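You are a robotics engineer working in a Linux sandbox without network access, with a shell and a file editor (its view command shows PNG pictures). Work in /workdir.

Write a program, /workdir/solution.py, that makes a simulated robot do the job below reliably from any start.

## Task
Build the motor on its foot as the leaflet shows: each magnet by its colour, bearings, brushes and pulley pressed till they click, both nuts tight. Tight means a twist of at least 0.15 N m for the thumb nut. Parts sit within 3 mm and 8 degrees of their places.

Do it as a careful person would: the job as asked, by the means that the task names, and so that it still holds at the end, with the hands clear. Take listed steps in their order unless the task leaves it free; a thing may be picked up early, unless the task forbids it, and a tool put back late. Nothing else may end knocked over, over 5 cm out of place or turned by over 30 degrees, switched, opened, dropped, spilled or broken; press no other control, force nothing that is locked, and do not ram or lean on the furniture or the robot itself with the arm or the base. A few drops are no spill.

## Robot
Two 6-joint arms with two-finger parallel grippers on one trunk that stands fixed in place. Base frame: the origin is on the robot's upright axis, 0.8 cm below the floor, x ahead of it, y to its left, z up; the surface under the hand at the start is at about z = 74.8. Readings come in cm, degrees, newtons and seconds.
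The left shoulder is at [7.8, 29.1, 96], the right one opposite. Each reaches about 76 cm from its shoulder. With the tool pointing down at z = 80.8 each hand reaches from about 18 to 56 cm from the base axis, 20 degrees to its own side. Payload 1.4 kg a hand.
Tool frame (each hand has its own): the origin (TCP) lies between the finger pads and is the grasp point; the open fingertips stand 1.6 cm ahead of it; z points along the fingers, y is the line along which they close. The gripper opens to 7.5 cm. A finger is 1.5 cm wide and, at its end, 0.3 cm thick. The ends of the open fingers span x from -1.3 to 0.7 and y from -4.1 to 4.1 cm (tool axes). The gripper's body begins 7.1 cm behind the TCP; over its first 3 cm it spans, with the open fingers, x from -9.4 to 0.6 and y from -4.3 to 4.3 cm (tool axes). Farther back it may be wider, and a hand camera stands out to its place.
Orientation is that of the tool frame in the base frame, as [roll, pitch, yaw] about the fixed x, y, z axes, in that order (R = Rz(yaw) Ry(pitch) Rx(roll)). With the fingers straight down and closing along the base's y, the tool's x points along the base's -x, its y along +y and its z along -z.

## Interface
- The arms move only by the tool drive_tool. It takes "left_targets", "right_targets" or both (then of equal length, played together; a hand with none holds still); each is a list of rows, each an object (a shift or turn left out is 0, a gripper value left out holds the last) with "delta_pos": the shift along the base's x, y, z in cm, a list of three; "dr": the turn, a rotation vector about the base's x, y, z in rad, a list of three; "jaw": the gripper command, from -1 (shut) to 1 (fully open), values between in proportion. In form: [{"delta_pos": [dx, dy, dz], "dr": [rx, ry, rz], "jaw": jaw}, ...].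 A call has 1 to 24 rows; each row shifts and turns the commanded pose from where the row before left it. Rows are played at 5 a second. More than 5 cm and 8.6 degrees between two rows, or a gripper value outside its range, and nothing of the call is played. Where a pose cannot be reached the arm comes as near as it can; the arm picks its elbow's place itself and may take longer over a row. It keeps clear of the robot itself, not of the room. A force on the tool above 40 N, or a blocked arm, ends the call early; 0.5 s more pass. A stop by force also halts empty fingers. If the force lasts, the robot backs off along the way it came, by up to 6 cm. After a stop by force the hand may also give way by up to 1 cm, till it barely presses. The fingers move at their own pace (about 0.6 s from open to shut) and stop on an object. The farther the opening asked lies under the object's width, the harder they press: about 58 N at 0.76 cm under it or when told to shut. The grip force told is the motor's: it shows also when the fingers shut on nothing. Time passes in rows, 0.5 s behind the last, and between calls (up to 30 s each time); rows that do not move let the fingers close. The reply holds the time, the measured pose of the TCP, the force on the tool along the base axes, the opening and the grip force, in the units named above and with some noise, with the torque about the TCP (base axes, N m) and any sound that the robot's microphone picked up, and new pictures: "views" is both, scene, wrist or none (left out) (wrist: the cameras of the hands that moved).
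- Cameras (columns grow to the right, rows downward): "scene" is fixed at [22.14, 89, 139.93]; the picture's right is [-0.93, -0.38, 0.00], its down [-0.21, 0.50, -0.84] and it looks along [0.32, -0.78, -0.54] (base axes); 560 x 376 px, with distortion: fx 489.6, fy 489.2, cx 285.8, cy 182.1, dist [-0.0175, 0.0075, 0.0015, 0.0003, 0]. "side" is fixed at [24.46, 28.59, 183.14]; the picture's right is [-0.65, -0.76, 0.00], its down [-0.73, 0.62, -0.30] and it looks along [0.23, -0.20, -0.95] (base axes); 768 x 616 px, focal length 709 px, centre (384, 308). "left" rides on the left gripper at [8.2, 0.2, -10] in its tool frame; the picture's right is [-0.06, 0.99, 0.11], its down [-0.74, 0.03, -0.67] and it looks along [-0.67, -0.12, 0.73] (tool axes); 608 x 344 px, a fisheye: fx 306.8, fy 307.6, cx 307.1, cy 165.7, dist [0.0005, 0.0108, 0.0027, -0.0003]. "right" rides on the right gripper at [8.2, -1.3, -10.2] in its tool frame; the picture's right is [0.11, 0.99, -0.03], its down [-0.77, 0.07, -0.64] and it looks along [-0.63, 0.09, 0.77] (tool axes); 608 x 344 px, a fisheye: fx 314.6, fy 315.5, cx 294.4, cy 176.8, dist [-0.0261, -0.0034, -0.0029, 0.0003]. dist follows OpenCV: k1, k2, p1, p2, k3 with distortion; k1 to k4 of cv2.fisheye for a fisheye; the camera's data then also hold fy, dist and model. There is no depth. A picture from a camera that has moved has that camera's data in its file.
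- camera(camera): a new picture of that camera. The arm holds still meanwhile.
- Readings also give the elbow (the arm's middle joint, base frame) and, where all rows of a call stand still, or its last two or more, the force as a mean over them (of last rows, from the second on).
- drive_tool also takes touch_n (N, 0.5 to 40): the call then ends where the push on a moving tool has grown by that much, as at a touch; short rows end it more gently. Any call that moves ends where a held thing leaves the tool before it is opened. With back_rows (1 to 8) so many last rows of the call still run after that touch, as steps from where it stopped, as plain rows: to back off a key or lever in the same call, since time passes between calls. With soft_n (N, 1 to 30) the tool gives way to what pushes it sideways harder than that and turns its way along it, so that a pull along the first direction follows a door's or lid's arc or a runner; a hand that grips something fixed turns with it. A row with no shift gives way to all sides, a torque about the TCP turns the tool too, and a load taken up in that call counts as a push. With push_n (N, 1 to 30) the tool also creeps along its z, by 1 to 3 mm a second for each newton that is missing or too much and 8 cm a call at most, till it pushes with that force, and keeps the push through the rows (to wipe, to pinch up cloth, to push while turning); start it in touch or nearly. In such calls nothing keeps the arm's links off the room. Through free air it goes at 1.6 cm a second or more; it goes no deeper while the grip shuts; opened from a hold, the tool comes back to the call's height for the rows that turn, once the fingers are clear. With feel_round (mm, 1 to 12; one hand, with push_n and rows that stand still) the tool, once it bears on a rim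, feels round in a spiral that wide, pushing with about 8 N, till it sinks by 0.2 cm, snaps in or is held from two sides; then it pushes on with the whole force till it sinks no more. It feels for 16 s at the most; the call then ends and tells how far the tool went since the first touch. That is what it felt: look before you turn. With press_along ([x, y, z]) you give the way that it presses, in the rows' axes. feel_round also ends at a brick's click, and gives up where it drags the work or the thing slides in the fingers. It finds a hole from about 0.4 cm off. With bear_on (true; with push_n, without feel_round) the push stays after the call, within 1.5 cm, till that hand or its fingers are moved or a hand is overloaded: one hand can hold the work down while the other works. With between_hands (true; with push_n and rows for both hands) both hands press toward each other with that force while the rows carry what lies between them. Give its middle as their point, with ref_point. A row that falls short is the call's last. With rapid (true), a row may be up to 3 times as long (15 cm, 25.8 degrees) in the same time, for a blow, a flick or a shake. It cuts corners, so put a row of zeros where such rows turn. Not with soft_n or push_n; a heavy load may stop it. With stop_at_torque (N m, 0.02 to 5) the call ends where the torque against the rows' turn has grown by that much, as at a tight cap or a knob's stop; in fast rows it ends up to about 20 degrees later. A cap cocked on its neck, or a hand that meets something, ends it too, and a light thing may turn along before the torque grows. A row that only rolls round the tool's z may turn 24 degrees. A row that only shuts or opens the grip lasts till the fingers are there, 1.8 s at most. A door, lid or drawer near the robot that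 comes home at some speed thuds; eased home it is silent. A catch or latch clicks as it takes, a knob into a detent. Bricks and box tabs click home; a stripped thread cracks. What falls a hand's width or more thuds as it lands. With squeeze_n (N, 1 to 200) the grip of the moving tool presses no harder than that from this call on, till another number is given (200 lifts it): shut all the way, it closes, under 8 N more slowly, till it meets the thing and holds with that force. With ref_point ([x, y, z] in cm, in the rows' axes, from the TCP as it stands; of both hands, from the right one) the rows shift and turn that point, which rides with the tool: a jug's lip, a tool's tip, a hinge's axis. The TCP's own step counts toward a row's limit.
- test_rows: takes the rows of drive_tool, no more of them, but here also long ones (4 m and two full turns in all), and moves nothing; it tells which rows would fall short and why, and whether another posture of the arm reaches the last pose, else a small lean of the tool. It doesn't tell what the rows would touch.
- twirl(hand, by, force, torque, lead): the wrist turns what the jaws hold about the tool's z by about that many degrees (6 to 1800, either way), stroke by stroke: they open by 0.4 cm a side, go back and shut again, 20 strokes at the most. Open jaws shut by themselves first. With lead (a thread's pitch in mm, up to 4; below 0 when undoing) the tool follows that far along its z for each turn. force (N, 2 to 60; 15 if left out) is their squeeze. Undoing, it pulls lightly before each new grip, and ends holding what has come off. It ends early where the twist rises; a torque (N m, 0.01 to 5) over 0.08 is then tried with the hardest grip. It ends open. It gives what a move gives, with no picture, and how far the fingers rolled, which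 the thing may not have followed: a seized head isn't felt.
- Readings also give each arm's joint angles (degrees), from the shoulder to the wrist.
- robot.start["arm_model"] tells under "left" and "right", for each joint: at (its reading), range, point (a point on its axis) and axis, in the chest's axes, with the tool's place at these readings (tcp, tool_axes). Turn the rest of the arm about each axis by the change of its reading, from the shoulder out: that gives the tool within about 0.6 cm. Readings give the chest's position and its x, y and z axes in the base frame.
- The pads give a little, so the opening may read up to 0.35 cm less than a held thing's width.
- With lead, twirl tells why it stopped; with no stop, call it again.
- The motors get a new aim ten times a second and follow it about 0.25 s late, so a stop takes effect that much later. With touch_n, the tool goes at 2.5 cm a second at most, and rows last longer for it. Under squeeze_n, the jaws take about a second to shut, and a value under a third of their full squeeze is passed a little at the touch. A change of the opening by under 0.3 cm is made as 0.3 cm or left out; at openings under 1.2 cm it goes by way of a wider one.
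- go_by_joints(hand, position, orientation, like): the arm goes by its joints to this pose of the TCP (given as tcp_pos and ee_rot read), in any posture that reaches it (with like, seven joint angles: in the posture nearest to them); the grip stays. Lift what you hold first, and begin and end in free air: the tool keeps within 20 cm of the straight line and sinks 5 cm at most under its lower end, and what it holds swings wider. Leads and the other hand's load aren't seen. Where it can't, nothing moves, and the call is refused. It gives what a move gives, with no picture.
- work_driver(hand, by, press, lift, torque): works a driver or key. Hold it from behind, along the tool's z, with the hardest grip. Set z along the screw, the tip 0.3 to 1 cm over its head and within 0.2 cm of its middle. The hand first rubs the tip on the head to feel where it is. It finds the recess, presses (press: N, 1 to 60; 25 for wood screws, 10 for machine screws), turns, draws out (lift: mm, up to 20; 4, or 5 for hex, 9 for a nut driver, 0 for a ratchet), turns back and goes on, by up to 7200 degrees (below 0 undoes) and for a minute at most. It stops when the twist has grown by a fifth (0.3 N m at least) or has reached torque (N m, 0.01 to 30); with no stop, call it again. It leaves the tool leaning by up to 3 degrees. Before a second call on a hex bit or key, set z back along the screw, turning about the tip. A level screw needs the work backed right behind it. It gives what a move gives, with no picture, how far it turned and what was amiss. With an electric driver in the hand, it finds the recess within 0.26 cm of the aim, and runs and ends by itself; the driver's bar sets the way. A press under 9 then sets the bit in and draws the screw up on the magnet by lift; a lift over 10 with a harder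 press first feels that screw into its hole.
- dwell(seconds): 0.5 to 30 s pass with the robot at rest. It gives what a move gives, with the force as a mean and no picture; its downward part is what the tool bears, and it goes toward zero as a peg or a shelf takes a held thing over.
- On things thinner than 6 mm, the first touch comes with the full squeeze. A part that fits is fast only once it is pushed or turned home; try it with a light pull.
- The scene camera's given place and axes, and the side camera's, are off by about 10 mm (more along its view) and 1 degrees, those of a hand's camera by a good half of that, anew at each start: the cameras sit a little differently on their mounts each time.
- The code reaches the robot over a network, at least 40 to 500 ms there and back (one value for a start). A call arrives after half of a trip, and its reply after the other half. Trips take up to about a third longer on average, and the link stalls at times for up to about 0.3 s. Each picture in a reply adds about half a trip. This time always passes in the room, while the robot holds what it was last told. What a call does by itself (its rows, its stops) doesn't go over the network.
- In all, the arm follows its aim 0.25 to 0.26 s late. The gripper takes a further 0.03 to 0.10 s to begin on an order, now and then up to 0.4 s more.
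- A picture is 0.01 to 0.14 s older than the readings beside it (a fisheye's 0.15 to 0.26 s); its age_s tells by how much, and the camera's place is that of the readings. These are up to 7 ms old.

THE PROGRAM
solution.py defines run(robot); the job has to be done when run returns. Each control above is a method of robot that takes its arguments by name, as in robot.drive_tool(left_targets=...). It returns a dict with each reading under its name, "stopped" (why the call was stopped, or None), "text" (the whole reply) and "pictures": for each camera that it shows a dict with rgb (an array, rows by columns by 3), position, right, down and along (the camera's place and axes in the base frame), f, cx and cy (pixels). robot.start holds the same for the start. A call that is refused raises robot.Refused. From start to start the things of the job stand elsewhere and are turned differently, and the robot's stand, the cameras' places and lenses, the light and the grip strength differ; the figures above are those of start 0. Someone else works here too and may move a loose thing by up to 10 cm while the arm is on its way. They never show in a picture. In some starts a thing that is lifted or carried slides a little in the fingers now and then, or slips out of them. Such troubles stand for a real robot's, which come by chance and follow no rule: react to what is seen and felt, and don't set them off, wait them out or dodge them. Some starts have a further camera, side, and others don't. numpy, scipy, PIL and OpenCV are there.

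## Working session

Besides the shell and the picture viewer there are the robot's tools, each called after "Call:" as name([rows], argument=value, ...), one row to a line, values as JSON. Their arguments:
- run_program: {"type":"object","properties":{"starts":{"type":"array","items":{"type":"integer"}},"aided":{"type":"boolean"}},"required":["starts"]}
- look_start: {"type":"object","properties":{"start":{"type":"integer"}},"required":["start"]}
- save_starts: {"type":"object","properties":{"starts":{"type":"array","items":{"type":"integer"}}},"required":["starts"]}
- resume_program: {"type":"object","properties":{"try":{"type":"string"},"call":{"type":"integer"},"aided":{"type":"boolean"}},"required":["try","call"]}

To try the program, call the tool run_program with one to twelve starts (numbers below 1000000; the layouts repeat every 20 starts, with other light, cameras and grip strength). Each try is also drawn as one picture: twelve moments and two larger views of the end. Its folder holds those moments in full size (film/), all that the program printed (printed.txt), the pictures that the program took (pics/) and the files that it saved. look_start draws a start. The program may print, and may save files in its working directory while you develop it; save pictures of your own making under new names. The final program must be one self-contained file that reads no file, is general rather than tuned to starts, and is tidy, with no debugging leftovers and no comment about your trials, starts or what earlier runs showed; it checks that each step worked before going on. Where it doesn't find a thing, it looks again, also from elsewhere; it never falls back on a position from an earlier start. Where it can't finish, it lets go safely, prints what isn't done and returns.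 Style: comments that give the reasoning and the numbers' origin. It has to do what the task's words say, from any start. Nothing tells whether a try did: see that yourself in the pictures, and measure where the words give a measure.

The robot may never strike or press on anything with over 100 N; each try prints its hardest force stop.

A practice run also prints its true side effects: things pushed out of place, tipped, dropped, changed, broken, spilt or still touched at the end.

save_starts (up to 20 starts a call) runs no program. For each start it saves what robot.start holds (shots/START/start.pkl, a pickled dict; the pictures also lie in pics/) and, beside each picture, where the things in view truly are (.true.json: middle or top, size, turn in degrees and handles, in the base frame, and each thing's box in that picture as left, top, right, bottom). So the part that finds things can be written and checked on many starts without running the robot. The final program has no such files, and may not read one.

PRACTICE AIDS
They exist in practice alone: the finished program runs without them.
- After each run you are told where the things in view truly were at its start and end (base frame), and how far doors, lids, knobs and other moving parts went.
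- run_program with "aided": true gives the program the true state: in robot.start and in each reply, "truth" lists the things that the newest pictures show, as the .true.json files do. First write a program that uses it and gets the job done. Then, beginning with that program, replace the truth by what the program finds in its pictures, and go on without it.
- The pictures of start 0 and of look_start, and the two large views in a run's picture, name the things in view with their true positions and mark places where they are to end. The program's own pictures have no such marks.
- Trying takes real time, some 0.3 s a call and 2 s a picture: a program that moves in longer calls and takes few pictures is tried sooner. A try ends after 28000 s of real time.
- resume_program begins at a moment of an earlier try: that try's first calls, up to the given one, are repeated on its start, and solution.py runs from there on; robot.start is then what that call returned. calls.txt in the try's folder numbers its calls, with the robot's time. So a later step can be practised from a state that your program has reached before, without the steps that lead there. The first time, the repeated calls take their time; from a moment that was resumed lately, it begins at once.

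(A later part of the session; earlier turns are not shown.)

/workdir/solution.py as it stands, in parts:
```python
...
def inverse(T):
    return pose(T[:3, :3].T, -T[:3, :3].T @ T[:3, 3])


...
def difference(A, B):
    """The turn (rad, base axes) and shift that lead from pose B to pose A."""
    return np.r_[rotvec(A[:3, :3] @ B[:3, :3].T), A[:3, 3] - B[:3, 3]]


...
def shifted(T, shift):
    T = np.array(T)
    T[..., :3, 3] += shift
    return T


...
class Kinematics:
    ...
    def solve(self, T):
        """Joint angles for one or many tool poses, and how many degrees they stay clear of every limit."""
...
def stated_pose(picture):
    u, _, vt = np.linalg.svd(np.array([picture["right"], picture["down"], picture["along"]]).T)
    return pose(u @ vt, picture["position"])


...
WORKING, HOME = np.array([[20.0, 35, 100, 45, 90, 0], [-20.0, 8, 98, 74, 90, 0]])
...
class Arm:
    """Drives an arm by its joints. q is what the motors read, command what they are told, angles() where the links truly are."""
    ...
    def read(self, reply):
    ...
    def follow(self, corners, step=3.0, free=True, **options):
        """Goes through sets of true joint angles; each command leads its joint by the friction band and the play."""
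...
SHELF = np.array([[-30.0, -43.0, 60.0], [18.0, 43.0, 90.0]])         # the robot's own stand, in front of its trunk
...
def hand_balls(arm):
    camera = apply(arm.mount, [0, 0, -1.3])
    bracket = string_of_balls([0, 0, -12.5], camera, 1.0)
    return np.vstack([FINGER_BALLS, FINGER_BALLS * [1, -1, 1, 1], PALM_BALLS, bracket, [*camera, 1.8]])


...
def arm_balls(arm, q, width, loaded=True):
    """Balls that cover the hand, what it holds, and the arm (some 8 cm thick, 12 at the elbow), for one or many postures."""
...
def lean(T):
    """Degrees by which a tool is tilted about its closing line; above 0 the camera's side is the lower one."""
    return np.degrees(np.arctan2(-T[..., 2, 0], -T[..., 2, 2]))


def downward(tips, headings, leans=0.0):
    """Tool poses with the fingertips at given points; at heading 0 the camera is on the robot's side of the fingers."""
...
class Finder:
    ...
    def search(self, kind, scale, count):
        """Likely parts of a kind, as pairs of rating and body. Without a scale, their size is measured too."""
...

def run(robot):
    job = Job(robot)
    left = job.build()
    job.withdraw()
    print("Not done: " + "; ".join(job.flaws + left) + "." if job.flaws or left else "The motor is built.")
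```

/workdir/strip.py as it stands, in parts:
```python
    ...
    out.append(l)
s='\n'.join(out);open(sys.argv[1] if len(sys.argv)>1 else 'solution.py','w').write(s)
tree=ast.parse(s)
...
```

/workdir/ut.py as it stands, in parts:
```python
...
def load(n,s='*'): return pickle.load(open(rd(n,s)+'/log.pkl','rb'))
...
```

View /tmp/m.png

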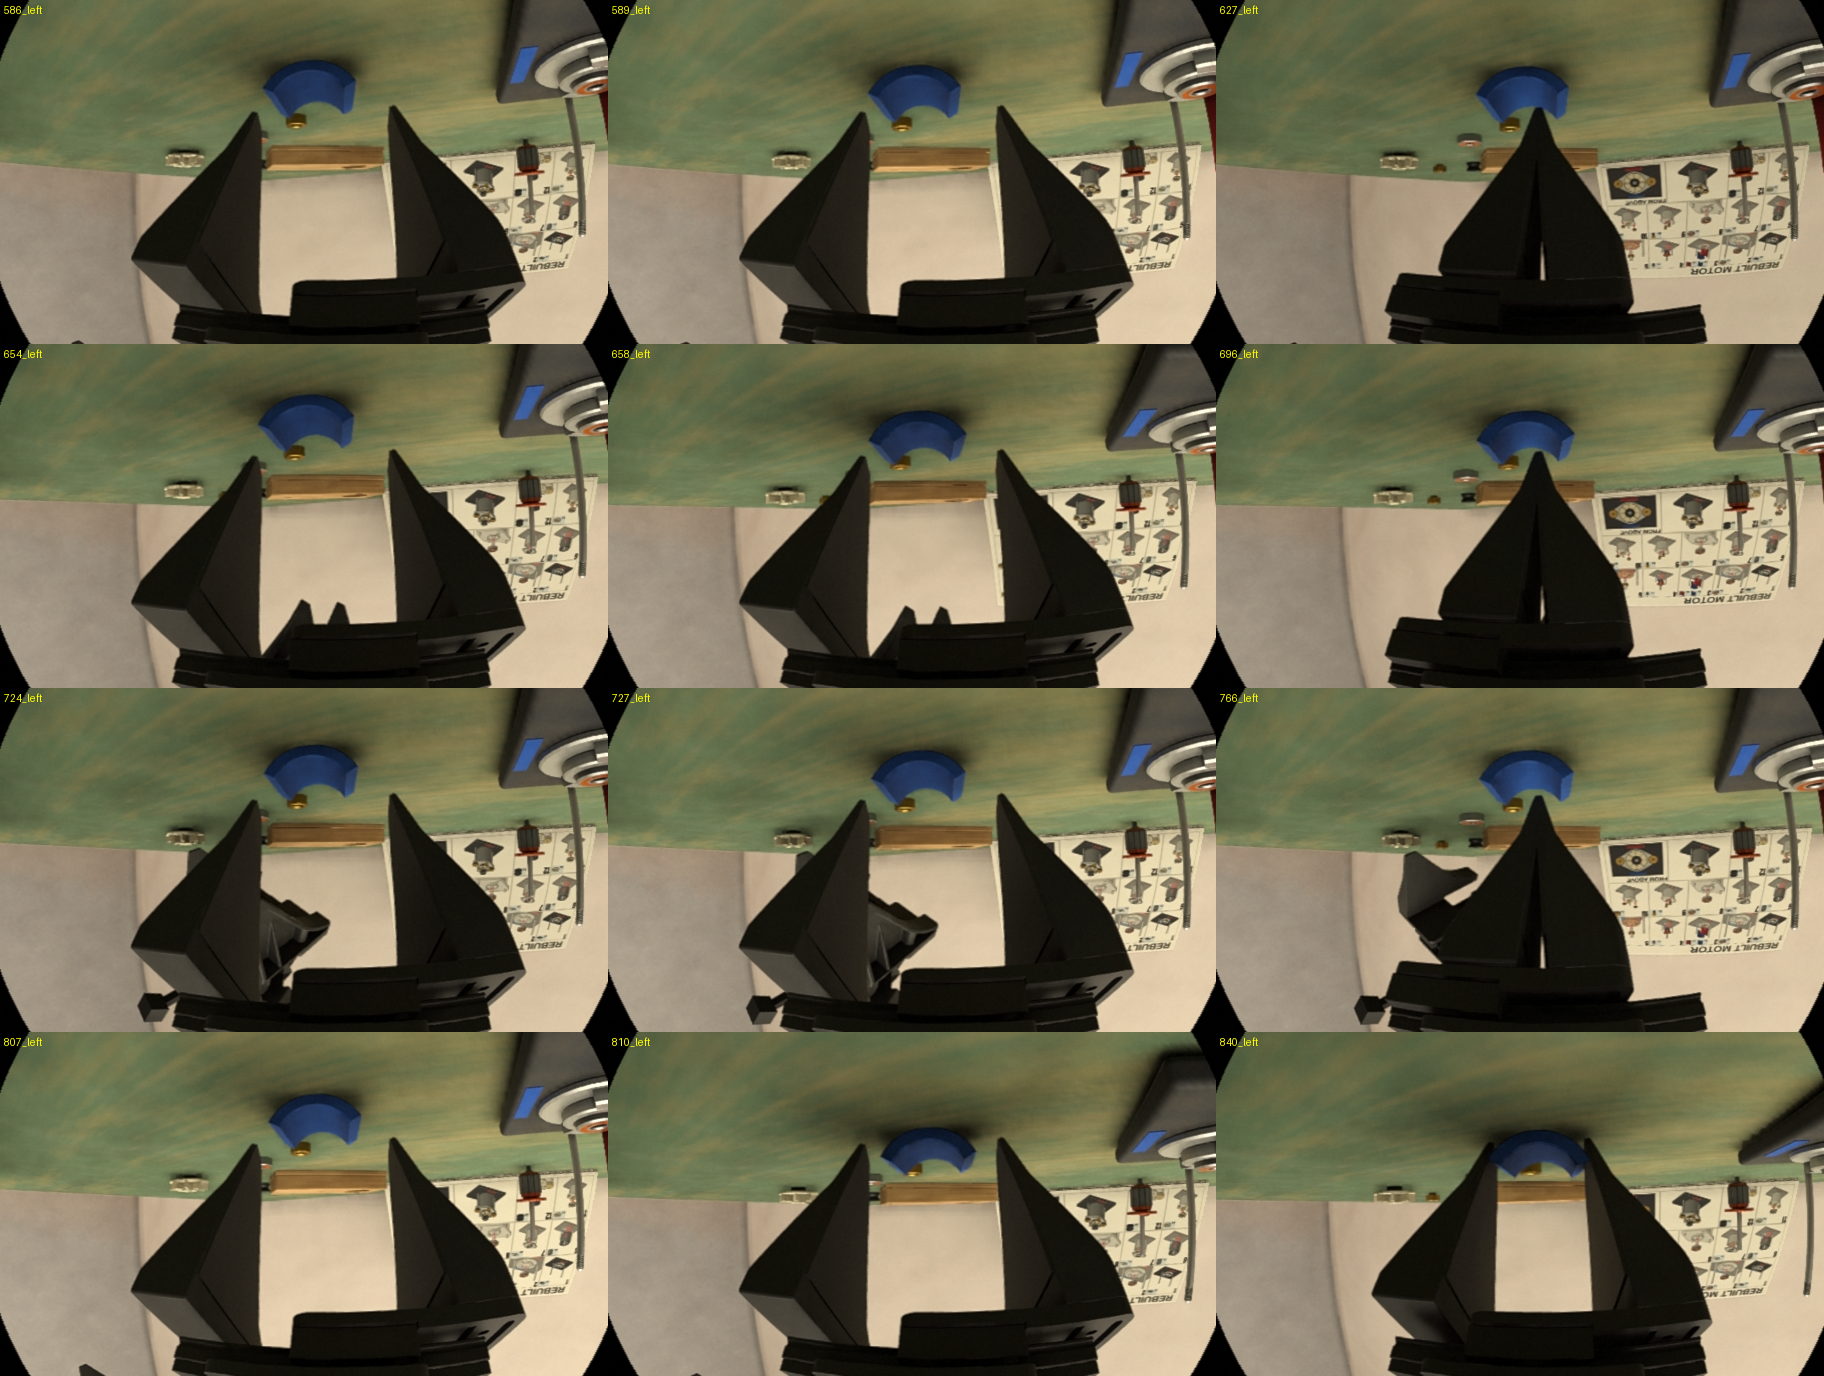

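Call:
save_starts(starts=[125])

```text
shots/125: start.pkl, pics/000_scene.true.json, pics/000_right.true.json, pics/000_left.true.json, pics/000_side.true.json
```

```bash
cd /workdir && cat src/g_room.py && sed -n 80,168p src/a_geom.py
```

```text
# ---------------------------------------------------------------- keeping clear

def finger_balls():
    """Balls (x, y, z, radius) that fill one finger, its pad at y = 0."""
    balls = []
    for z, radius in ((1.42, 0.18), (1.0, 0.2), (0.5, 0.24), (-0.1, 0.3), (-0.8, 0.37),
                      (-1.6, 0.5), (-2.6, 0.7), (-4.2, 1.0), (-5.7, 1.25), (-7.0, 1.2)):
        back = np.interp(z, (-3.7, -3.4, -2.2, 1.6), (-9.4, -7.4, -3.8, -0.57))
        count = int((0.66 - back - 2 * radius) / (1.7 * radius)) + 2
        balls += [[x, radius, z, radius] for x in np.linspace(back + radius, 0.66 - radius, count)]
    return np.array(balls)


def string_of_balls(a, b, radius):
    count = int(np.linalg.norm(np.subtract(b, a)) / (1.5 * radius)) + 2
    return np.c_[np.linspace(a, b, count), np.full(count, radius)]


FINGER_BALLS = finger_balls()
PALM_BALLS = np.vstack([string_of_balls([x, -3.3, -8.0], [x, 3.3, -8.0], 1.25) for x in np.linspace(-8.3, -0.5, 5)]
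                       + [string_of_balls([-4.4, 0, -11], [-4.4, 0, -17], 3.7)])
LEVERS = np.array([0.8, 0.8, 0.6, 0.35, 0.3, 0.2])                    # cm that a degree of each joint moves the hand
SHELF = np.array([[-30.0, -43.0, 60.0], [18.0, 43.0, 90.0]])         # the robot's own stand, in front of its trunk


def placed(T, balls):
    centres = balls[..., :3] @ np.swapaxes(T[..., :3, :3], -1, -2) + T[..., None, :3, 3]
    return np.concatenate([centres, np.broadcast_to(balls[..., 3:], centres.shape[:-1] + (1,))], -1)


def hand_balls(arm):
    camera = apply(arm.mount, [0, 0, -1.3])
    bracket = string_of_balls([0, 0, -12.5], camera, 1.0)
    return np.vstack([FINGER_BALLS, FINGER_BALLS * [1, -1, 1, 1], PALM_BALLS, bracket, [*camera, 1.8]])


def body_balls(body):
    """Points on a body's hull, about a centimetre apart, as balls without size."""
    corners = body.shape.corners
    corners = corners[np.unique((corners / 0.9).round(), axis=0, return_index=True)[1]]
    return body.world(corners) @ np.eye(3, 4)


def track(body, shift, margin):
    """Balls that cover the way along which a body is shifted."""
    return np.array([body_balls(body) + np.r_[share * shift, margin] for share in np.linspace(0, 1, 8)])


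def arm_balls(arm, q, width, loaded=True):
    """Balls that cover the hand, what it holds, and the arm (some 8 cm thick, 12 at the elbow), for one or many postures."""
    kin, links, hand = arm.kin, arm.kin.links(q), hand_balls(arm)
    if loaded and arm.held:
        hand = np.vstack([hand, body_balls(arm.held.at(arm.hold))])
    slide = np.zeros_like(hand)
    slide[:2 * len(FINGER_BALLS), 1] = np.repeat([0.5, -0.5], len(FINGER_BALLS))
    hand = hand + np.multiply.outer(width, slide)
    return np.concatenate([placed(links[5] @ kin.tool0, hand),
                           placed(links[3], string_of_balls(kin.points[3], kin.points[4] + [2.5, 0, 0], 3.8)),
                           placed(links[2], string_of_balls(kin.points[2] + [2, 0, 4], kin.points[3], 4.2)),
                           placed(links[2], np.array([[*kin.points[2] + [2, 0, 2], 6.0]])),
                           placed(links[1], string_of_balls(kin.points[1] + [0, 0, 9], kin.points[2], 4.0))], -2)


class Room:
    """All that the arms have to keep clear of."""
    ARM_GAP = 3.0                      # nearer than this, the robot refuses to bring its arms together

    def __init__(self, table):
        self.table, self.bodies = table, []
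        self.accounted = np.zeros(MAP_SIZE[::-1], bool)
        self.open = np.full(MAP_SIZE[::-1], 50, np.float32)     # cm to the nearest unknown thing, for each map cell

    def map_unknown(self):
        """Where no picture shows bare table and no known body hides it, something unknown may stand."""
        unseen = self.table.weight == 0
        cells = self.table.points(np.stack(np.meshgrid(*map(np.arange, MAP_SIZE)), -1))
        for body in self.bodies:
            self.accounted |= body.distance(cells + 0.5 * UP) < 1.5
        unseen &= ~self.accounted & ((cells[..., 0] > 40) | (np.abs(cells[..., 1]) > 58))
        unseen = cv2.morphologyEx(unseen.astype(np.uint8), cv2.MORPH_OPEN, disc(2 * GRID))
        outside, inside = (cv2.distanceTransform(mask, cv2.DIST_L2, 5) for mask in (1 - unseen, unseen))
        self.open = (outside - inside) / GRID + 0.5

    def without(self, *bodies):
        return [body for body in self.bodies if body not in bodies]

    def gaps(self, balls, skip=()):
        """How far each ball is from the table, the robot's stand, the unknown things and the bodies."""
        points, radii = balls[..., :3].reshape(-1, 3), balls[..., 3].ravel()
        height = points[:, 2] - self.table.z
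        # Unknown things count as 25 cm high. Ahead of the robot stands the leaflet, which leans back by some 40 degrees.
        base = points[:, :2] - np.outer(0.5 * height * np.clip((60 - np.abs(points[:, 1])) / 5, 0, 1), [1, 0])
        unknown = np.maximum(sample(self.open, (base - MAP_LOW) * GRID) + 0.15 * height, height - 25)
        shelf = np.linalg.norm(points - np.clip(points, *SHELF), axis=1)
        gaps = np.minimum(np.minimum(height, shelf), unknown) - radii
        for body in self.without(*skip):
            offset = points - body.middle()
            near = np.flatnonzero(np.einsum("ij,ij->i", offset, offset) < (body.shape.radius * body.scale + radii + 2.5) ** 2)
            if len(near):
                gaps[near] = np.minimum(gaps[near], body.distance(points[near], 6) - radii[near])
        return gaps.reshape(balls.shape[:-1])

    def arm_gaps(self, arm, balls):
        other = arm_balls(arm.other, arm.other.angles(), arm.other.width)
        shoulder = [*arm.other.kin.base + 4 * UP, 7.0]
        other = np.vstack([other[(other[:, 3] > 1.5) | (np.arange(len(other)) % 4 == 0)], shoulder])
        nearest = (cdist(balls[..., :3].reshape(-1, 3), other[:, :3]) - other[:, 3]).min(1)
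        return nearest.reshape(balls.shape[:-1]) - balls[..., 3] - self.ARM_GAP

    def route(self, arm, goal, width):
        """Corners of a short way through free air to the joint angles goal, or None."""
        start, skip = arm.angles(), (arm.held,)
        width = max(width, arm.width)

        def gaps(balls):
            return np.minimum(self.gaps(balls, skip), self.arm_gaps(arm, balls) + 1.5)

        ends = arm_balls(arm, np.array([start, goal]), width)
        end_gaps = gaps(ends).min(1, keepdims=True)

        def clear(a, b):
            travel = np.linalg.norm(np.diff(arm_balls(arm, np.linspace(a, b, 4), width), axis=0), axis=-1).sum(0).max()
            path = np.linspace(a, b, int(travel / 1.5) + 2)
            for part in (path[2::5], path):
                balls = arm_balls(arm, part, width)
                # 2 cm of room cover the arm's lag; near its ends a way only has to be gaining room.
                need = (end_gaps - 0.3 + 0.05 * np.linalg.norm(balls[:, None] - ends, axis=-1)).min(1)
                if len(part) and (gaps(balls) < np.minimum(need, 2.0)).any():
                    return False
            return True

        if clear(start, goal):
            return [goal]
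        rng = np.random.default_rng(0)

        def stations(q):
            """Postures within straight reach of q: raised, drawn back, or part of the way home."""
            T = arm.kin.forward(q)
            lifted, margins = arm.kin.solve([shifted(T, way * far) for way in (UP, -T[:3, 2]) for far in (3, 6, 10, 15)])
            found = [*lifted[margins > 3], *(q - [0, back, 0, 0, 0, 0] for back in (4, 9, 15, 24))]
            found += [q + (HOME - q) * rng.uniform(0, 1, 6) * [rng.uniform(), 1, 1, 1, 1, 1] for _ in range(14)]
            return [q] + [s for s in found if clear(q, s)]

        def length(*corners):
            return np.linalg.norm(np.diff(corners, axis=0) * LEVERS, axis=1).sum()

        for a, b in sorted(itertools.product(stations(start), stations(goal)), key=lambda pair: length(start, *pair, goal))[1:]:
            if clear(a, b):
                return [q for q in (a, b) if q is not start and q is not goal] + [goal]
        return None

def signed_angle(a, b, axis):
    a = a - axis * (a @ axis)
    b = b - axis * (b @ axis)
    return math.degrees(math.atan2(np.cross(a, b) @ axis, a @ b))


class Kinematics:
    """An arm as robot.start describes it: an upright axis, three level ones in a plane, and two more in the wrist."""
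    JOINTS = (0, 1, 3, 4, 5, 6)        # the third of the seven readings is no joint and stays at 0

    def __init__(self, start, side):
        m = start["arm_model"][side]
        chest = pose(np.array(start["chest axes"]).T, start["chest position"])
        j = list(self.JOINTS)
        self.shift = np.zeros(3)       # how far the arm's base truly is from the model's
        self.q0 = np.array(m["at"])[j]
        self.range = np.array(m["range"])[j]
        self.points = apply(chest, np.array(m["point"])[j])
        self.axes = unit(np.array(m["axis"])[j] @ chest[:3, :3].T)
        u, _, vt = np.linalg.svd(np.array(m["tool_axes"]).T)
        self.tool0 = chest @ pose(u @ vt, m["tcp"])
        # In this posture all axes lie along the base's, so the lengths for the closed-form solution can be read off.
        square = np.array([0.0, 0.0, 90.0, 90.0, 90.0, 0.0])
        links = self.links(square)
        self.points = np.array([apply(T, p) for T, p in zip(links, self.points)])
        self.axes = np.array([T[:3, :3] @ a for T, a in zip(links, self.axes)]).round()
        self.tool0, self.q0 = links[-1] @ self.tool0, square
        self.base = self.points[0]
        self.shoulder = self.points[1] - [self.base[0], self.base[1], 0]
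        self.upper = np.linalg.norm(self.points[2] - self.points[1])
        fore = self.points[3] - self.points[2]
        self.fore, self.crank = np.linalg.norm(fore), math.atan2(fore[2], fore[0])
        self.wrist0 = np.array([*self.points[5][:2], self.points[4][2]])
        self.neck = self.points[3][2] - self.wrist0[2]
        self.wrist = apply(inverse(self.tool0), self.wrist0)
        self.mirror = self.axes[0][2]

    def links(self, q):
        """How each link has moved from the posture q0, for one or many sets of joint angles."""
        screws = np.zeros((6, 4, 4))
        screws[:, :3, :3] = np.cross(np.eye(3), self.axes[:, None])
        screws[:, :3, 3] = np.cross(self.points, self.axes)
        angle = np.radians(q - self.q0)[..., None, None]
        turns = np.eye(4) + np.sin(angle) * screws + (1 - np.cos(angle)) * (screws @ screws)
        return list(itertools.accumulate(np.moveaxis(turns, -3, 0), np.matmul, initial=pose(None, self.shift)))[1:]

    def forward(self, q):
        return self.links(q)[-1] @ self.tool0

    def solve(self, T):
        """Joint angles for one or many tool poses, and how many degrees they stay clear of every limit."""
        T = np.asarray(T)
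        R = T[..., :3, :3]
        w = T[..., :3, 3] + R @ self.wrist - self.shift - [self.base[0], self.base[1], 0]
        az = np.arctan2(w[..., 1], w[..., 0])
        out = np.stack([np.cos(az), np.sin(az), 0 * az], -1)
        side = np.cross(UP, out)
        z = R[..., 2]
        pitch = np.arctan2((z * out).sum(-1), -z[..., 2])
        swing = np.arcsin(np.clip((z * side).sum(-1), -1, 1))
        ahead = out * np.cos(pitch)[..., None] + UP * np.sin(pitch)[..., None]
        roll = np.arctan2((np.cross(-ahead, R[..., 0]) * z).sum(-1), (-ahead * R[..., 0]).sum(-1))
        r = np.hypot(w[..., 0], w[..., 1]) - self.neck * np.sin(pitch) - self.shoulder[0]
        h = w[..., 2] + self.neck * np.cos(pitch) - self.shoulder[2]
        d = np.hypot(r, h)
        c = (self.upper ** 2 + self.fore ** 2 - d * d) / (2 * self.upper * self.fore)
        elbow = np.arccos(np.clip(c, -1, 1)) - self.crank
        lift = np.arctan2(r, h) - np.arccos(np.clip((self.upper ** 2 + d * d - self.fore ** 2) / (2 * self.upper * d), -1, 1))
        q = np.degrees(np.stack([self.mirror * az, lift, math.pi - elbow, elbow - lift - pitch,
                                 math.pi / 2 - self.mirror * swing, self.mirror * roll], -1))
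        margin = np.minimum(q - self.range[:, 0], self.range[:, 1] - q).min(-1)
        # A stretched elbow counts as a limit too, and so does a wrist within 18 cm, where the camera would meet the shoulder.
        return q, np.min([margin, 5 * (self.upper + self.fore - d), 3 * (np.hypot(w[..., 0], w[..., 1]) - 18)], 0)

    def jacobian(self, q, point=None):
        """Turn (rad) and shift (cm) of the tool at a point, for one radian of each joint."""
        links = np.array(self.links(q))
        point = (links[-1] @ self.tool0)[:3, 3] if point is None else point
        axes = np.einsum("jab,jb->ja", links[:, :3, :3], self.axes)
        pivots = np.einsum("jab,jb->ja", links[:, :3, :3], self.points) + links[:, :3, 3]
        return np.vstack([axes.T, np.cross(axes, point - pivots).T])

    def refine(self, q, T):
        """Joint readings come in tenths of a degree; the TCP, in tenths of a millimetre, sharpens them."""
        weight = np.array([1 / math.radians(0.1)] * 3 + [1 / 0.015] * 3)
        J = self.jacobian(q) * weight[:, None] * math.radians(1)
        miss = weight * difference(shifted(T, self.shift), self.forward(q))
        return q + np.linalg.solve(J.T @ J + np.eye(6) / 0.1 ** 2, J.T @ miss)
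```

```bash
cd /workdir && export OMP_NUM_THREADS=1 && cat > /tmp/q125.py <<'E'
import sys,pickle,json,numpy as np
sys.path.insert(0,'/workdir')
import solution as S
np.set_printoptions(precision=1,suppress=True,linewidth=160)
class R: pass
r=R(); r.start=pickle.load(open('shots/125/start.pkl','rb'))
A={s:S.Arm(r,s) for s in('left','right')}
A['left'].other=A['right'];A['right'].other=A['left']
print(A['left'].kin.range.T)
for n in sys.argv[1:]:
    a=A[n.split('_')[1]]
    p=json.load(open(f'runs/041_start125/pics/{n}.json'))
    T=S.stated_pose(p)@S.inverse(a.stated_mount)
    q,m=a.kin.solve(T)
    b=S.arm_balls(a,q,6.0)
    sh=np.linalg.norm(b[:,:3]-np.clip(b[:,:3],*S.SHELF),axis=1)-b[:,3]
    print(n,'tcp',T[:3,3],'z',T[:3,2].round(2)*10,'lean %.0f'%S.lean(T),'q',q,'m %.1f'%m,'cam',np.array(p['position']),'shelf %.1f'%sh.min(),b[sh.argmin()])
E
python3 /tmp/q125.py 580_right 586_left 589_left 627_left 651_right 654_left 658_left 696_left 724_left 727_left 766_left 802_right 807_left 810_left 840_left
```

```text
[[-148.  -88.    2.  -88.    2. -118.]
 [ 173.  118.  175.   88.  178.  118.]]
580_right tcp [ 31.7 -24.1  84.1] z [-2.4 -0.9 -9.7] lean 3 q [ 22.2  18.  118.4  58.2  89.7 -98.5] m 19.5 cam [ 38.2 -29.5  93.2] shelf 6.1 [ 25.1 -18.5  89.5   1. ]
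586_left tcp [ 30.9 -14.2  79.9] z [ 6.2 -4.  -6.8] lean 47 q [ 65.8  38.9 106.4  -7.6 113.5  30.9] m 64.5 cam [20.4 -7.5 81.1] shelf -0.4 [19.4 -6.8 81.1  1.8]
589_left tcp [ 30.7 -14.1  79.7] z [ 6.2 -4.  -6.8] lean 47 q [ 66.1  38.9 106.8  -7.9 113.8  31.2] m 64.2 cam [20.2 -7.5 80.9] shelf -0.7 [19.1 -6.7 80.9  1.8]
627_left tcp [ 30.7 -14.1  79.6] z [ 6.2 -4.  -6.8] lean 47 q [ 66.   39.  106.8  -7.9 113.8  31.2] m 64.2 cam [20.2 -7.4 80.9] shelf -0.7 [19.1 -6.7 80.9  1.8]
651_right tcp [ 50.2 -22.6  89.2] z [ 2.   3.8 -9. ] lean 22 q [  7.3  28.1  90.2  46.6  69.6 -83.5] m 34.5 cam [ 49.5 -33.3  95.5] shelf 9.9 [ 12.2 -29.2 103.9   4. ]
654_left tcp [ 31.3 -14.1  80.3] z [ 6.6 -4.2 -6.2] lean 51 q [ 66.1  38.1 110.  -14.4 115.4  29.2] m 62.6 cam [20.8 -7.4 80.6] shelf -0.1 [19.7 -6.6 80.5  1.8]
658_left tcp [ 30.9 -14.4  79.4] z [ 6.7 -4.  -6.3] lean 51 q [ 67.1  39.8 108.8 -13.8 117.5  31.6] m 60.5 cam [20.2 -8.  79.8] shelf -0.7 [19.1 -7.3 79.7  1.8]
696_left tcp [ 30.9 -14.4  79.5] z [ 6.7 -4.  -6.2] lean 51 q [ 67.1  39.8 108.8 -13.8 117.5  31.6] m 60.5 cam [20.2 -8.  79.8] shelf -0.7 [19.1 -7.3 79.7  1.8]
724_left tcp [ 30.9 -14.1  79.9] z [ 6.5 -4.2 -6.4] lean 50 q [ 66.2  38.3 109.7 -13.2 115.1  30.3] m 62.9 cam [20.4 -7.4 80.5] shelf -0.5 [19.3 -6.6 80.4  1.8]
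727_left tcp [ 30.7 -14.2  79.8] z [ 6.4 -4.2 -6.4] lean 50 q [ 66.5  38.5 109.6 -13.2 115.1  30.5] m 62.9 cam [20.2 -7.5 80.4] shelf -0.7 [19.1 -6.8 80.4  1.8]
766_left tcp [ 30.7 -14.2  79.8] z [ 6.4 -4.2 -6.4] lean 50 q [ 66.5  38.5 109.6 -13.3 115.   30.5] m 63.0 cam [20.2 -7.5 80.4] shelf -0.7 [19.1 -6.7 80.4  1.8]
802_right tcp [ 26.  -18.3  80.6] z [-2.7  6.  -7.5] lean -39 q [ -0.8  31.7 128.6  39.7  53.3  35.8] m 27.8 cam [ 23.5 -20.9  92.5] shelf 4.5 [ 23.1 -21.2  93.7   1.8]
807_left tcp [ 30.6 -14.2  79.9] z [ 6.4 -4.2 -6.4] lean 50 q [ 66.5  38.2 109.6 -12.8 114.7  30.2] m 63.3 cam [20.1 -7.4 80.5] shelf -0.7 [19.1 -6.6 80.5  1.8]
810_left tcp [ 30.6 -14.4  78.3] z [ 6.4 -4.3 -6.4] lean 50 q [ 66.6  40.9 109.9 -16.2 114.6  30.3] m 63.4 cam [20.2 -7.6 78.9] shelf -0.7 [19.1 -6.8 78.8  1.8]
840_left tcp [ 30.6 -16.4  78. ] z [ 6.8 -3.6 -6.4] lean 50 q [ 68.7  45.2 101.6  -9.2 120.2  36.7] m 57.8 cam [ 19.5 -10.7  78.5] shelf -1.4 [ 18.4 -10.   78.5   1.8]
```

View /workdir/runs/041_start125/film/09_1100s.png

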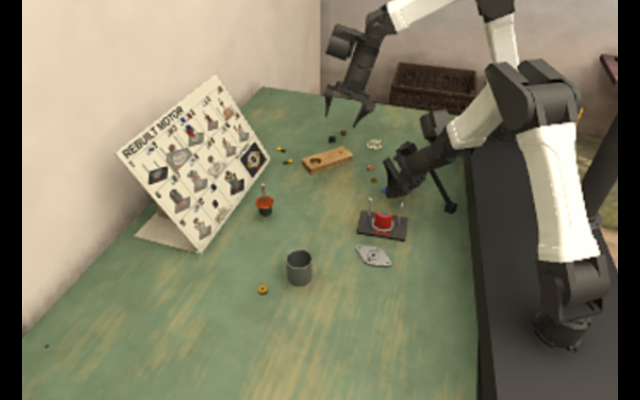

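```bash
cd /workdir && cp /tmp/final_v2.py final_v2.py.txt && python3 - <<'E'
import json
src=open('/tmp/final_v2.py').read()
src=src[:src.index("def run(robot):")]
P={n:json.load(open(f'runs/041_start125/pics/{n}.json')) for n in ('586_left','654_left','807_left')}
src+='''
P=%r
def run(robot):
    import pickle
    np.set_printoptions(precision=1,suppress=True,linewidth=160)
    arms=[Arm(robot,"left"),Arm(robot,"right")]
    arms[0].other,arms[1].other=arms[1],arms[0]
    def test(arm,*poses):
        tw=[difference(b,a) for a,b in itertools.pairwise((arm.reading,*poses))]
        rows=[{"delta_pos":t[3:].tolist(),"dr":t[:3].tolist()} for t in tw]
        return robot.test_rows(**{arm.side+"_targets":rows})["text"]
    arm=arms[0]
    arms[1].follow([HOME])
    for n,p in P.items():
        T=stated_pose(p)@inverse(arm.stated_mount)
        print(n,test(arm,shifted(T,[6,0,3]),shifted(T,[3,0,0]),*[shifted(T,[-0.25*k,0,-0.5*k]) for k in range(8)]))
    rng=np.random.default_rng(1)
    log=[]
    for arm in arms:
        arm.other.follow([HOME])
        arm.follow([WORKING-[0,15,0,-15,0,0]])
        while len(log)<250*(1+arms.index(arm)):
            T=downward(np.array([[rng.uniform(20,38),rng.uniform(-40,40),rng.uniform(74,90)]]),[rng.uniform(-100,100)],rng.uniform(-10,62))[0]
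            q,m=arm.kin.solve([T,shifted(T,[6,0,0]),shifted(T,[6,0,6])])
            if m.min()<8: continue
            b=arm_balls(arm,q[0],7.5)
            g=(np.linalg.norm(b[:,:3]-np.clip(b[:,:3],*SHELF),axis=1)-b[:,3]).min()
            if not -1.7<g<-0.5: continue
            log.append((arm.side,T,test(arm,shifted(T,[6,0,6]),*[shifted(T,[0.3*k,0,0]) for k in range(20,-1,-1)])))
    pickle.dump(log,open("log.pkl","wb"))
    print(log[0][2])
'''%P
open('solution.py','w').write(src)
E
python3 -c "import solution"
```

```text
(no output)
```

Call:
run_program(starts=[125], aided=true)

```text
start 125: the program ran to its end; ended at 68 s after 508 calls; force stops 0; side effects: none; picture: runs/043_start125/film.png
truly, at the start (base frame, cm): motor foot middle [57.8, -8.0, 78.2], turned -93.0 degrees; copper armature middle [64.2, 2.3, 78.8], turned 172.0 degrees; brass spacer middle [45.9, -7.4, 74.1], turned -150.0 degrees; steel motor can middle [51.2, 18.9, 76.6], turned 160.0 degrees; end shield middle [36.4, 10.1, 74.3], turned -24.0 degrees; cooling fan middle [40.2, -4.7, 74.7], turned 163.0 degrees; ball bearing middle [47.5, -11.7, 74.1], turned -97.0 degrees; red magnet middle [69.1, 11.4, 74.4], turned -85.0 degrees; blue magnet middle [58.3, 38.4, 74.4], turned 65.0 degrees; ball bearing middle [50.1, -17.8, 74.1], turned 143.0 degrees; yellow carbon brush middle [65.1, -20.7, 74.1], turned -56.0 degrees; yellow carbon brush middle [68.7, -26.3, 74.1], turned 73.0 degrees; thumb nut middle [52.5, 29.2, 74.3], turned -46.0 degrees; thumb nut middle [51.9, -39.7, 74.3], turned -62.0 degrees; black pulley middle [54.8, -35.1, 74.4], turned -80.0 degrees; parts block middle [53.8, -23.3, 74.9], turned -138.0 degrees
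truly, at the end (base frame, cm): motor foot middle [57.8, -8.0, 78.2], turned -93.0 degrees; copper armature middle [64.2, 2.3, 78.8], turned 172.0 degrees; brass spacer middle [45.9, -7.4, 74.1], turned -150.0 degrees; steel motor can middle [51.2, 18.9, 76.6], turned 160.0 degrees; end shield middle [36.4, 10.1, 74.3], turned -24.0 degrees; cooling fan middle [40.2, -4.7, 74.7], turned 163.0 degrees; ball bearing middle [47.5, -11.7, 74.1], turned -97.0 degrees; red magnet middle [69.1, 11.4, 74.4], turned -85.0 degrees; blue magnet middle [58.3, 38.4, 74.4], turned 65.0 degrees; ball bearing middle [50.1, -17.8, 74.1], turned 143.0 degrees; yellow carbon brush middle [65.1, -20.7, 74.1], turned -56.0 degrees; yellow carbon brush middle [68.7, -26.3, 74.1], turned 73.0 degrees; thumb nut middle [52.5, 29.2, 74.3], turned -46.0 degrees; thumb nut middle [51.9, -39.7, 74.3], turned -62.0 degrees; black pulley middle [54.8, -35.1, 74.4], turned -80.0 degrees; parts block middle [53.8, -23.3, 74.9], turned -138.0 degrees
586_left left hand would fall short: row 6, 7, 8, 9, 10 (row 6: the arm would meet the robot's body; short by 0.6 cm and 0.0 degrees; no clear posture reaches the last pose from here; it does with the tool turned by [-9.0, 4.0, -11.0] degrees about the base axes)
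654_left left hand would fall short: row 7, 8, 9, 10 (row 7: the arm would meet the robot's body; short by 0.5 cm and 0.0 degrees; another posture of the arm reaches the last pose)
807_left left hand would fall short: row 5, 6, 7, 8, 9, 10 (row 5: the arm would meet the robot's body; short by 0.7 cm and 0.0 degrees; another posture of the arm reaches the last pose)
left hand would fall short: row 16, 17, 18, 19, 20, 21, 22 (row 16: the arm would meet the robot's body; short by 0.4 cm and 0.0 degrees; no clear posture reaches the last pose from here; it does with the tool turned by [-7.0, 26.0, -13.0] degrees about the base axes)
```

```bash
cd /workdir && cp /tmp/final_v2.py solution.py && export OMP_NUM_THREADS=1 && cat > /tmp/lim.py <<'E'
import sys,pickle,json,re,numpy as np,collections
sys.path.insert(0,'/workdir')
import solution as S
np.set_printoptions(precision=1,suppress=True,linewidth=160)
class R: pass
r=R(); r.start=pickle.load(open('shots/125/start.pkl','rb'))
A={s:S.Arm(r,s) for s in('left','right')}
log=pickle.load(open('runs/043_start125/log.pkl','rb'))
why=collections.Counter(); rows=[]
for side,T,text in log:
    a=A[side]
    m=re.search(r"\(row (\d+): ([^;]*); short by ([\d.]+) cm",text)
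    why[m.group(2) if m else text[:50]]+=1
    if m:
        k=22-int(m.group(1))
        if int(m.group(1))<3: continue
        T=S.shifted(T,[0.3*k+float(m.group(3)),0,0])
    b=S.arm_balls(a,a.kin.solve(T)[0],7.5)
    g=np.linalg.norm(b[:,:3]-np.clip(b[:,:3],*S.SHELF),axis=1)-b[:,3]
    i=g.argmin(); nh=len(S.hand_balls(a)); nf=2*len(S.FINGER_BALLS)
    part='finger' if i<nf else 'palm' if i<nf+len(S.PALM_BALLS) else 'stalk' if i<nh-1 else 'cam' if i==nh-1 else 'arm'
    rows.append((bool(m),part,g.min(),b[i],side,T))
print(why)
for hit in (True,False):
  for part in ('finger','palm','stalk','cam','arm'):
    for lo,hi in ((60,78),(78,80),(80,82),(82,86),(86,90),(90,120)):
        g=np.array([x[2] for x in rows if x[0]==hit and x[1]==part and lo<=x[3][2]<hi])
        if len(g): print(hit,part,lo,hi,len(g),np.percentile(g,[0,10,50,90,100]))
pickle.dump(rows,open('/tmp/lim.pkl','wb'))
print(A['left'].stated_mount[:3,3],A['right'].stated_mount[:3,3])
E
python3 /tmp/lim.py
```

```text
Counter({'every row is in reach': 368, "the arm would meet the robot's body": 131, 'the arm would meet the other arm': 1})
True finger 80 82 7 [-1.2 -1.2 -1.2 -1.2 -1.2]
True finger 82 86 33 [-1.2 -1.2 -1.2 -1.1 -1. ]
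True finger 86 90 62 [-1.2 -1.2 -1.2 -1.1 -0.7]
True finger 90 120 1 [-1.1 -1.1 -1.1 -1.1 -1.1]
True cam 78 80 6 [-1.1 -1.  -0.8 -0.6 -0.6]
True cam 80 82 5 [-1.  -1.  -1.  -0.7 -0.6]
True cam 82 86 10 [-1.1 -1.1 -1.  -0.7 -0.6]
True cam 86 90 3 [-1.3 -1.3 -1.1 -1.1 -1.1]
True cam 90 120 4 [-1.7 -1.6 -1.6 -1.5 -1.5]
True arm 90 120 1 [-1.3 -1.3 -1.3 -1.3 -1.3]
False finger 78 80 1 [-0.8 -0.8 -0.8 -0.8 -0.8]
False finger 80 82 2 [-0.7 -0.7 -0.7 -0.6 -0.6]
False finger 82 86 18 [-1.2 -1.1 -0.8 -0.5 -0.5]
False finger 86 90 91 [-1.2 -1.2 -1.  -0.7 -0.5]
False finger 90 120 15 [-1.2 -1.  -0.8 -0.6 -0.5]
False palm 86 90 2 [-1.3 -1.3 -1.  -0.8 -0.7]
False palm 90 120 4 [-1.5 -1.4 -1.2 -1.1 -1.1]
False cam 60 78 2 [-1.3 -1.2 -1.  -0.8 -0.7]
False cam 78 80 4 [-1.3 -1.3 -1.1 -0.7 -0.7]
False cam 80 82 11 [-1.2 -1.  -0.8 -0.5 -0.5]
False cam 82 86 35 [-1.6 -1.4 -1.  -0.6 -0.5]
False cam 86 90 79 [-1.7 -1.6 -1.  -0.6 -0.5]
False cam 90 120 99 [-1.7 -1.5 -1.1 -0.6 -0.5]
False arm 90 120 5 [-1.6 -1.5 -1.2 -0.9 -0.7]
[  7.5   0.9 -10. ] [ 7.6 -0.5 -9.9]
```

```bash
cd /workdir && export OMP_NUM_THREADS=1 && python3 /tmp/q125.py $(ls runs/041_start125/pics | grep png | awk -F_ '$1>=280 && $1<560' | sed 's/.png//') | cut -c1-75 | sed 's/  */ /g'
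```

```text
[[-148. -88. 2. -88. 2. -118.]
 [ 173. 118. 175. 88. 178. 118.]]
281_left tcp [67. 10. 78.5] z [ 8.1 -0.1 -5.8] lean 54 q [ 21.1 62.9 68
287_left tcp [41.2 27. 80. ] z [ 0.3 5.4 -8.4] lean -32 q [ 24.2 44. 9
293_left tcp [40. 27. 81.1] z [ 0.2 5.5 -8.3] lean -33 q [ 25.1 42. 10
297_left tcp [41.6 27.7 81.7] z [ 1.1 -2.5 -9.6] lean 14 q [ 4.3 22.3 116
300_left tcp [41.4 27.7 79.9] z [ 1.2 -2.5 -9.6] lean 14 q [ 4.1 23.9 118
321_left tcp [41.3 27.7 79.5] z [ 1.1 -2.5 -9.6] lean 15 q [ 3.9 24.8 118
329_left tcp [34.5 4.9 92.1] z [-0.5 -7.2 -6.9] lean -31 q [ 19.4 19.7 11
332_right tcp [ 35.6 -16.7 91.9] z [-2. 8.5 -4.8] lean -56 q [ -5.7 30.
334_left tcp [49.4 10.4 93.3] z [-0.1 -8.3 -5.6] lean -55 q [ 4.6 39.9 8
336_right tcp [ 24.2 -10.3 81.1] z [-2.2 3.4 -9.1] lean -24 q [ 24.2 19.
339_left tcp [45.4 19.8 92.2] z [ 0.1 -4. -9.2] lean -19 q [ 0.4 34.6 78.9
341_right tcp [26.6 14.9 83.6] z [ 2.8 4.7 -8.4] lean -8 q [ 60.7 30.4 11
343_left tcp [44.2 44.7 91.7] z [-0.4 1.4 -9.9] lean -6 q [-13.3 39.6 67
346_right tcp [49.4 11.2 92.3] z [ 5.5 7.3 -4.1] lean 57 q [ 44.7 34.9 9
350_left tcp [39.2 35.3 79.2] z [ 3. -4.1 -8.6] lean -29 q [-30.2 30.7 12
353_left tcp [38.8 35.8 76.8] z [ 2.8 -4. -8.7] lean -29 q [-31.2 35. 12
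359_left tcp [38.8 35.8 76.7] z [ 2.9 -4. -8.7] lean -29 q [-31.1 35.2 12
367_left tcp [ 31.1 -14.5 83.1] z [ 7.1 -5.2 -4.7] lean 62 q [ 67.4 34.4 
372_left tcp [ 30.9 -14.5 85. ] z [ 7.1 -5.3 -4.6] lean 62 q [ 67.4 31.1 
376_right tcp [ 34.5 -15.2 80.6] z [ -0.2 -0.6 -10. ] lean 1 q [ 21.4 27
380_right tcp [ 33.7 -13.7 78.9] z [ -0.1 -0.4 -10. ] lean 1 q [ 24.9 30
386_right tcp [ 33.8 -13.6 78.8] z [ -0.1 -0.4 -10. ] lean 1 q [ 24.8 30
391_right tcp [35.8 0. 82.3] z [ -0.5 0.3 -10. ] lean 1 q [ 47.7 48.7 
393_right tcp [35.5 0.2 81.2] z [ -0.6 0.4 -10. ] lean 2 q [ 47.8 49.1 
395_left tcp [37. 20.9 80.1] z [-3. -5.2 -8. ] lean -11 q [ 2.5 47.8 8
407_right tcp [35.6 0.3 80.8] z [ -0.7 0.3 -10. ] lean 2 q [ 47.9 50.4 
417_right tcp [35.7 0.4 81. ] z [ -0.6 0.3 -10. ] lean 2 q [ 47.9 50.3 
421_right tcp [35.5 0.1 83. ] z [ -0.8 0.1 -10. ] lean 1 q [ 47.8 49.4 
422_left tcp [37.1 20.8 80. ] z [-3. -5.2 -8. ] lean -11 q [ 2.5 48.1 8
425_left tcp [56.9 40.2 80.2] z [ 7.4 -3.3 -5.8] lean 54 q [-19.2 41.1 105
431_left tcp [37.4 19.5 94.7] z [ 1.2 -9.7 -1.9] lean -76 q [-11.7 33.9 11
434_right tcp [34.5 -5.5 89. ] z [ 1. -3.5 -9.3] lean -19 q [ 50.9 45.7 
436_left tcp [49.9 -0. 96.2] z [-0.1 -7.4 -6.7] lean -48 q [ 18.3 42.2 7
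438_right tcp [25.9 6.1 83.5] z [-0.6 1.3 -9.9] lean -0 q [55. 40.7 83.2
440_left tcp [56.9 30.4 97.4] z [ 4.2 -2.1 -8.8] lean -22 q [-10.3 29.9 7
442_right tcp [36.8 22.8 82.6] z [ 3.1 2.8 -9.1] lean 2 q [57.4 62.7 49.1 
445_left tcp [51.7 44.8 90.4] z [ 3.8 -7.8 -4.9] lean -55 q [-38. 58. 6
448_right tcp [60.4 19.4 86.6] z [ 6.9 6.3 -3.5] lean 64 q [ 45. 74.9 3
452_left tcp [56.7 40.1 80.3] z [ 7.3 -3.2 -6.1] lean 52 q [-18.8 40.7 104
455_left tcp [55.1 40.4 77.8] z [ 7.4 -3.1 -6. ] lean 53 q [-19.9 42.3 109
461_left tcp [56.7 40.8 79.8] z [ 7.8 -3. -5.5] lean 56 q [-19.8 41.1 109
469_left tcp [29.2 11.5 92.4] z [-2.4 -8.8 -4.1] lean -66 q [ 4.2 24. 12
471_right tcp [45.1 -9.4 84.9] z [ 0.6 -2.5 -9.7] lean -10 q [ 35. 60.6 
473_left tcp [23.8 6.6 83.9] z [-3.1 -3.2 -9. ] lean -26 q [ 30.7 21. 12
475_right tcp [48.4 0.2 83.5] z [-0.6 4.6 -8.9] lean 25 q [ 32.3 50.3 6
479_left tcp [53.3 36.1 96.5] z [ 5.4 5.1 -6.7] lean -23 q [ 8.7 23.5 9
482_right tcp [45.8 18.6 82.7] z [ 0.7 7.5 -6.6] lean -31 q [39.1 66. 58.
484_left tcp [60.9 44. 90.9] z [ 6.6 -2. -7.2] lean 5 q [ -16.9 33.7 
488_right tcp [56. 20.2 94.7] z [-0.9 10. -0.3] lean -79 q [ 35.1 71.2
490_left tcp [58.5 41.2 80.1] z [ 7.3 -3.2 -6. ] lean 53 q [-19.5 44.4 98
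493_left tcp [56.9 41.4 77.5] z [ 7.2 -3.2 -6.1] lean 52 q [-20.3 45.9 102
509_left tcp [57.3 41.5 77.7] z [ 7.3 -3.2 -6. ] lean 53 q [-20.3 46. 102
521_left tcp [ 35.2 -14.3 90.5] z [ 5.4 0.8 -8.4] lean -30 q [ 70.3 60.6
524_right tcp [ 45. -1.5 100.8] z [ 4.2 2.2 -8.8] lean 4 q [ 43.5 25.5 
528_left tcp [26.2 1.3 89.6] z [ 4.8 4.3 -7.6] lean -5 q [ 69.5 42.5 76
530_right tcp [ 31.5 -21.7 83.7] z [-0. 7. -7.1] lean 30 q [ -3.2 18.3
532_left tcp [39.5 0.1 98.3] z [ 5.8 2.7 -7.6] lean -38 q [ 59.9 35.2 7
535_right tcp [ 55.4 -16.2 97.3] z [ 4.8 6.1 -6.3] lean 17 q [ 10. 17
538_left tcp [57.9 -0.3 90.5] z [ 3.7 -4.6 -8.1] lean 14 q [ 31.2 47.3 63
541_right tcp [ 34.5 -15.4 87.5] z [ 1.1 5. -8.6] lean 24 q [ 15.5 10.5
545_right tcp [47.7 -7.5 77.5] z [ 1.1 3.2 -9.4] lean 20 q [ 26.5 50.1 7
548_right tcp [47.5 -7.4 75.1] z [ 1.1 3.4 -9.4] lean 20 q [ 26.4 52.3 8
556_right tcp [47.7 -7.2 75.2] z [ 1.2 3.4 -9.3] lean 21 q [ 26.4 52.1 8
```

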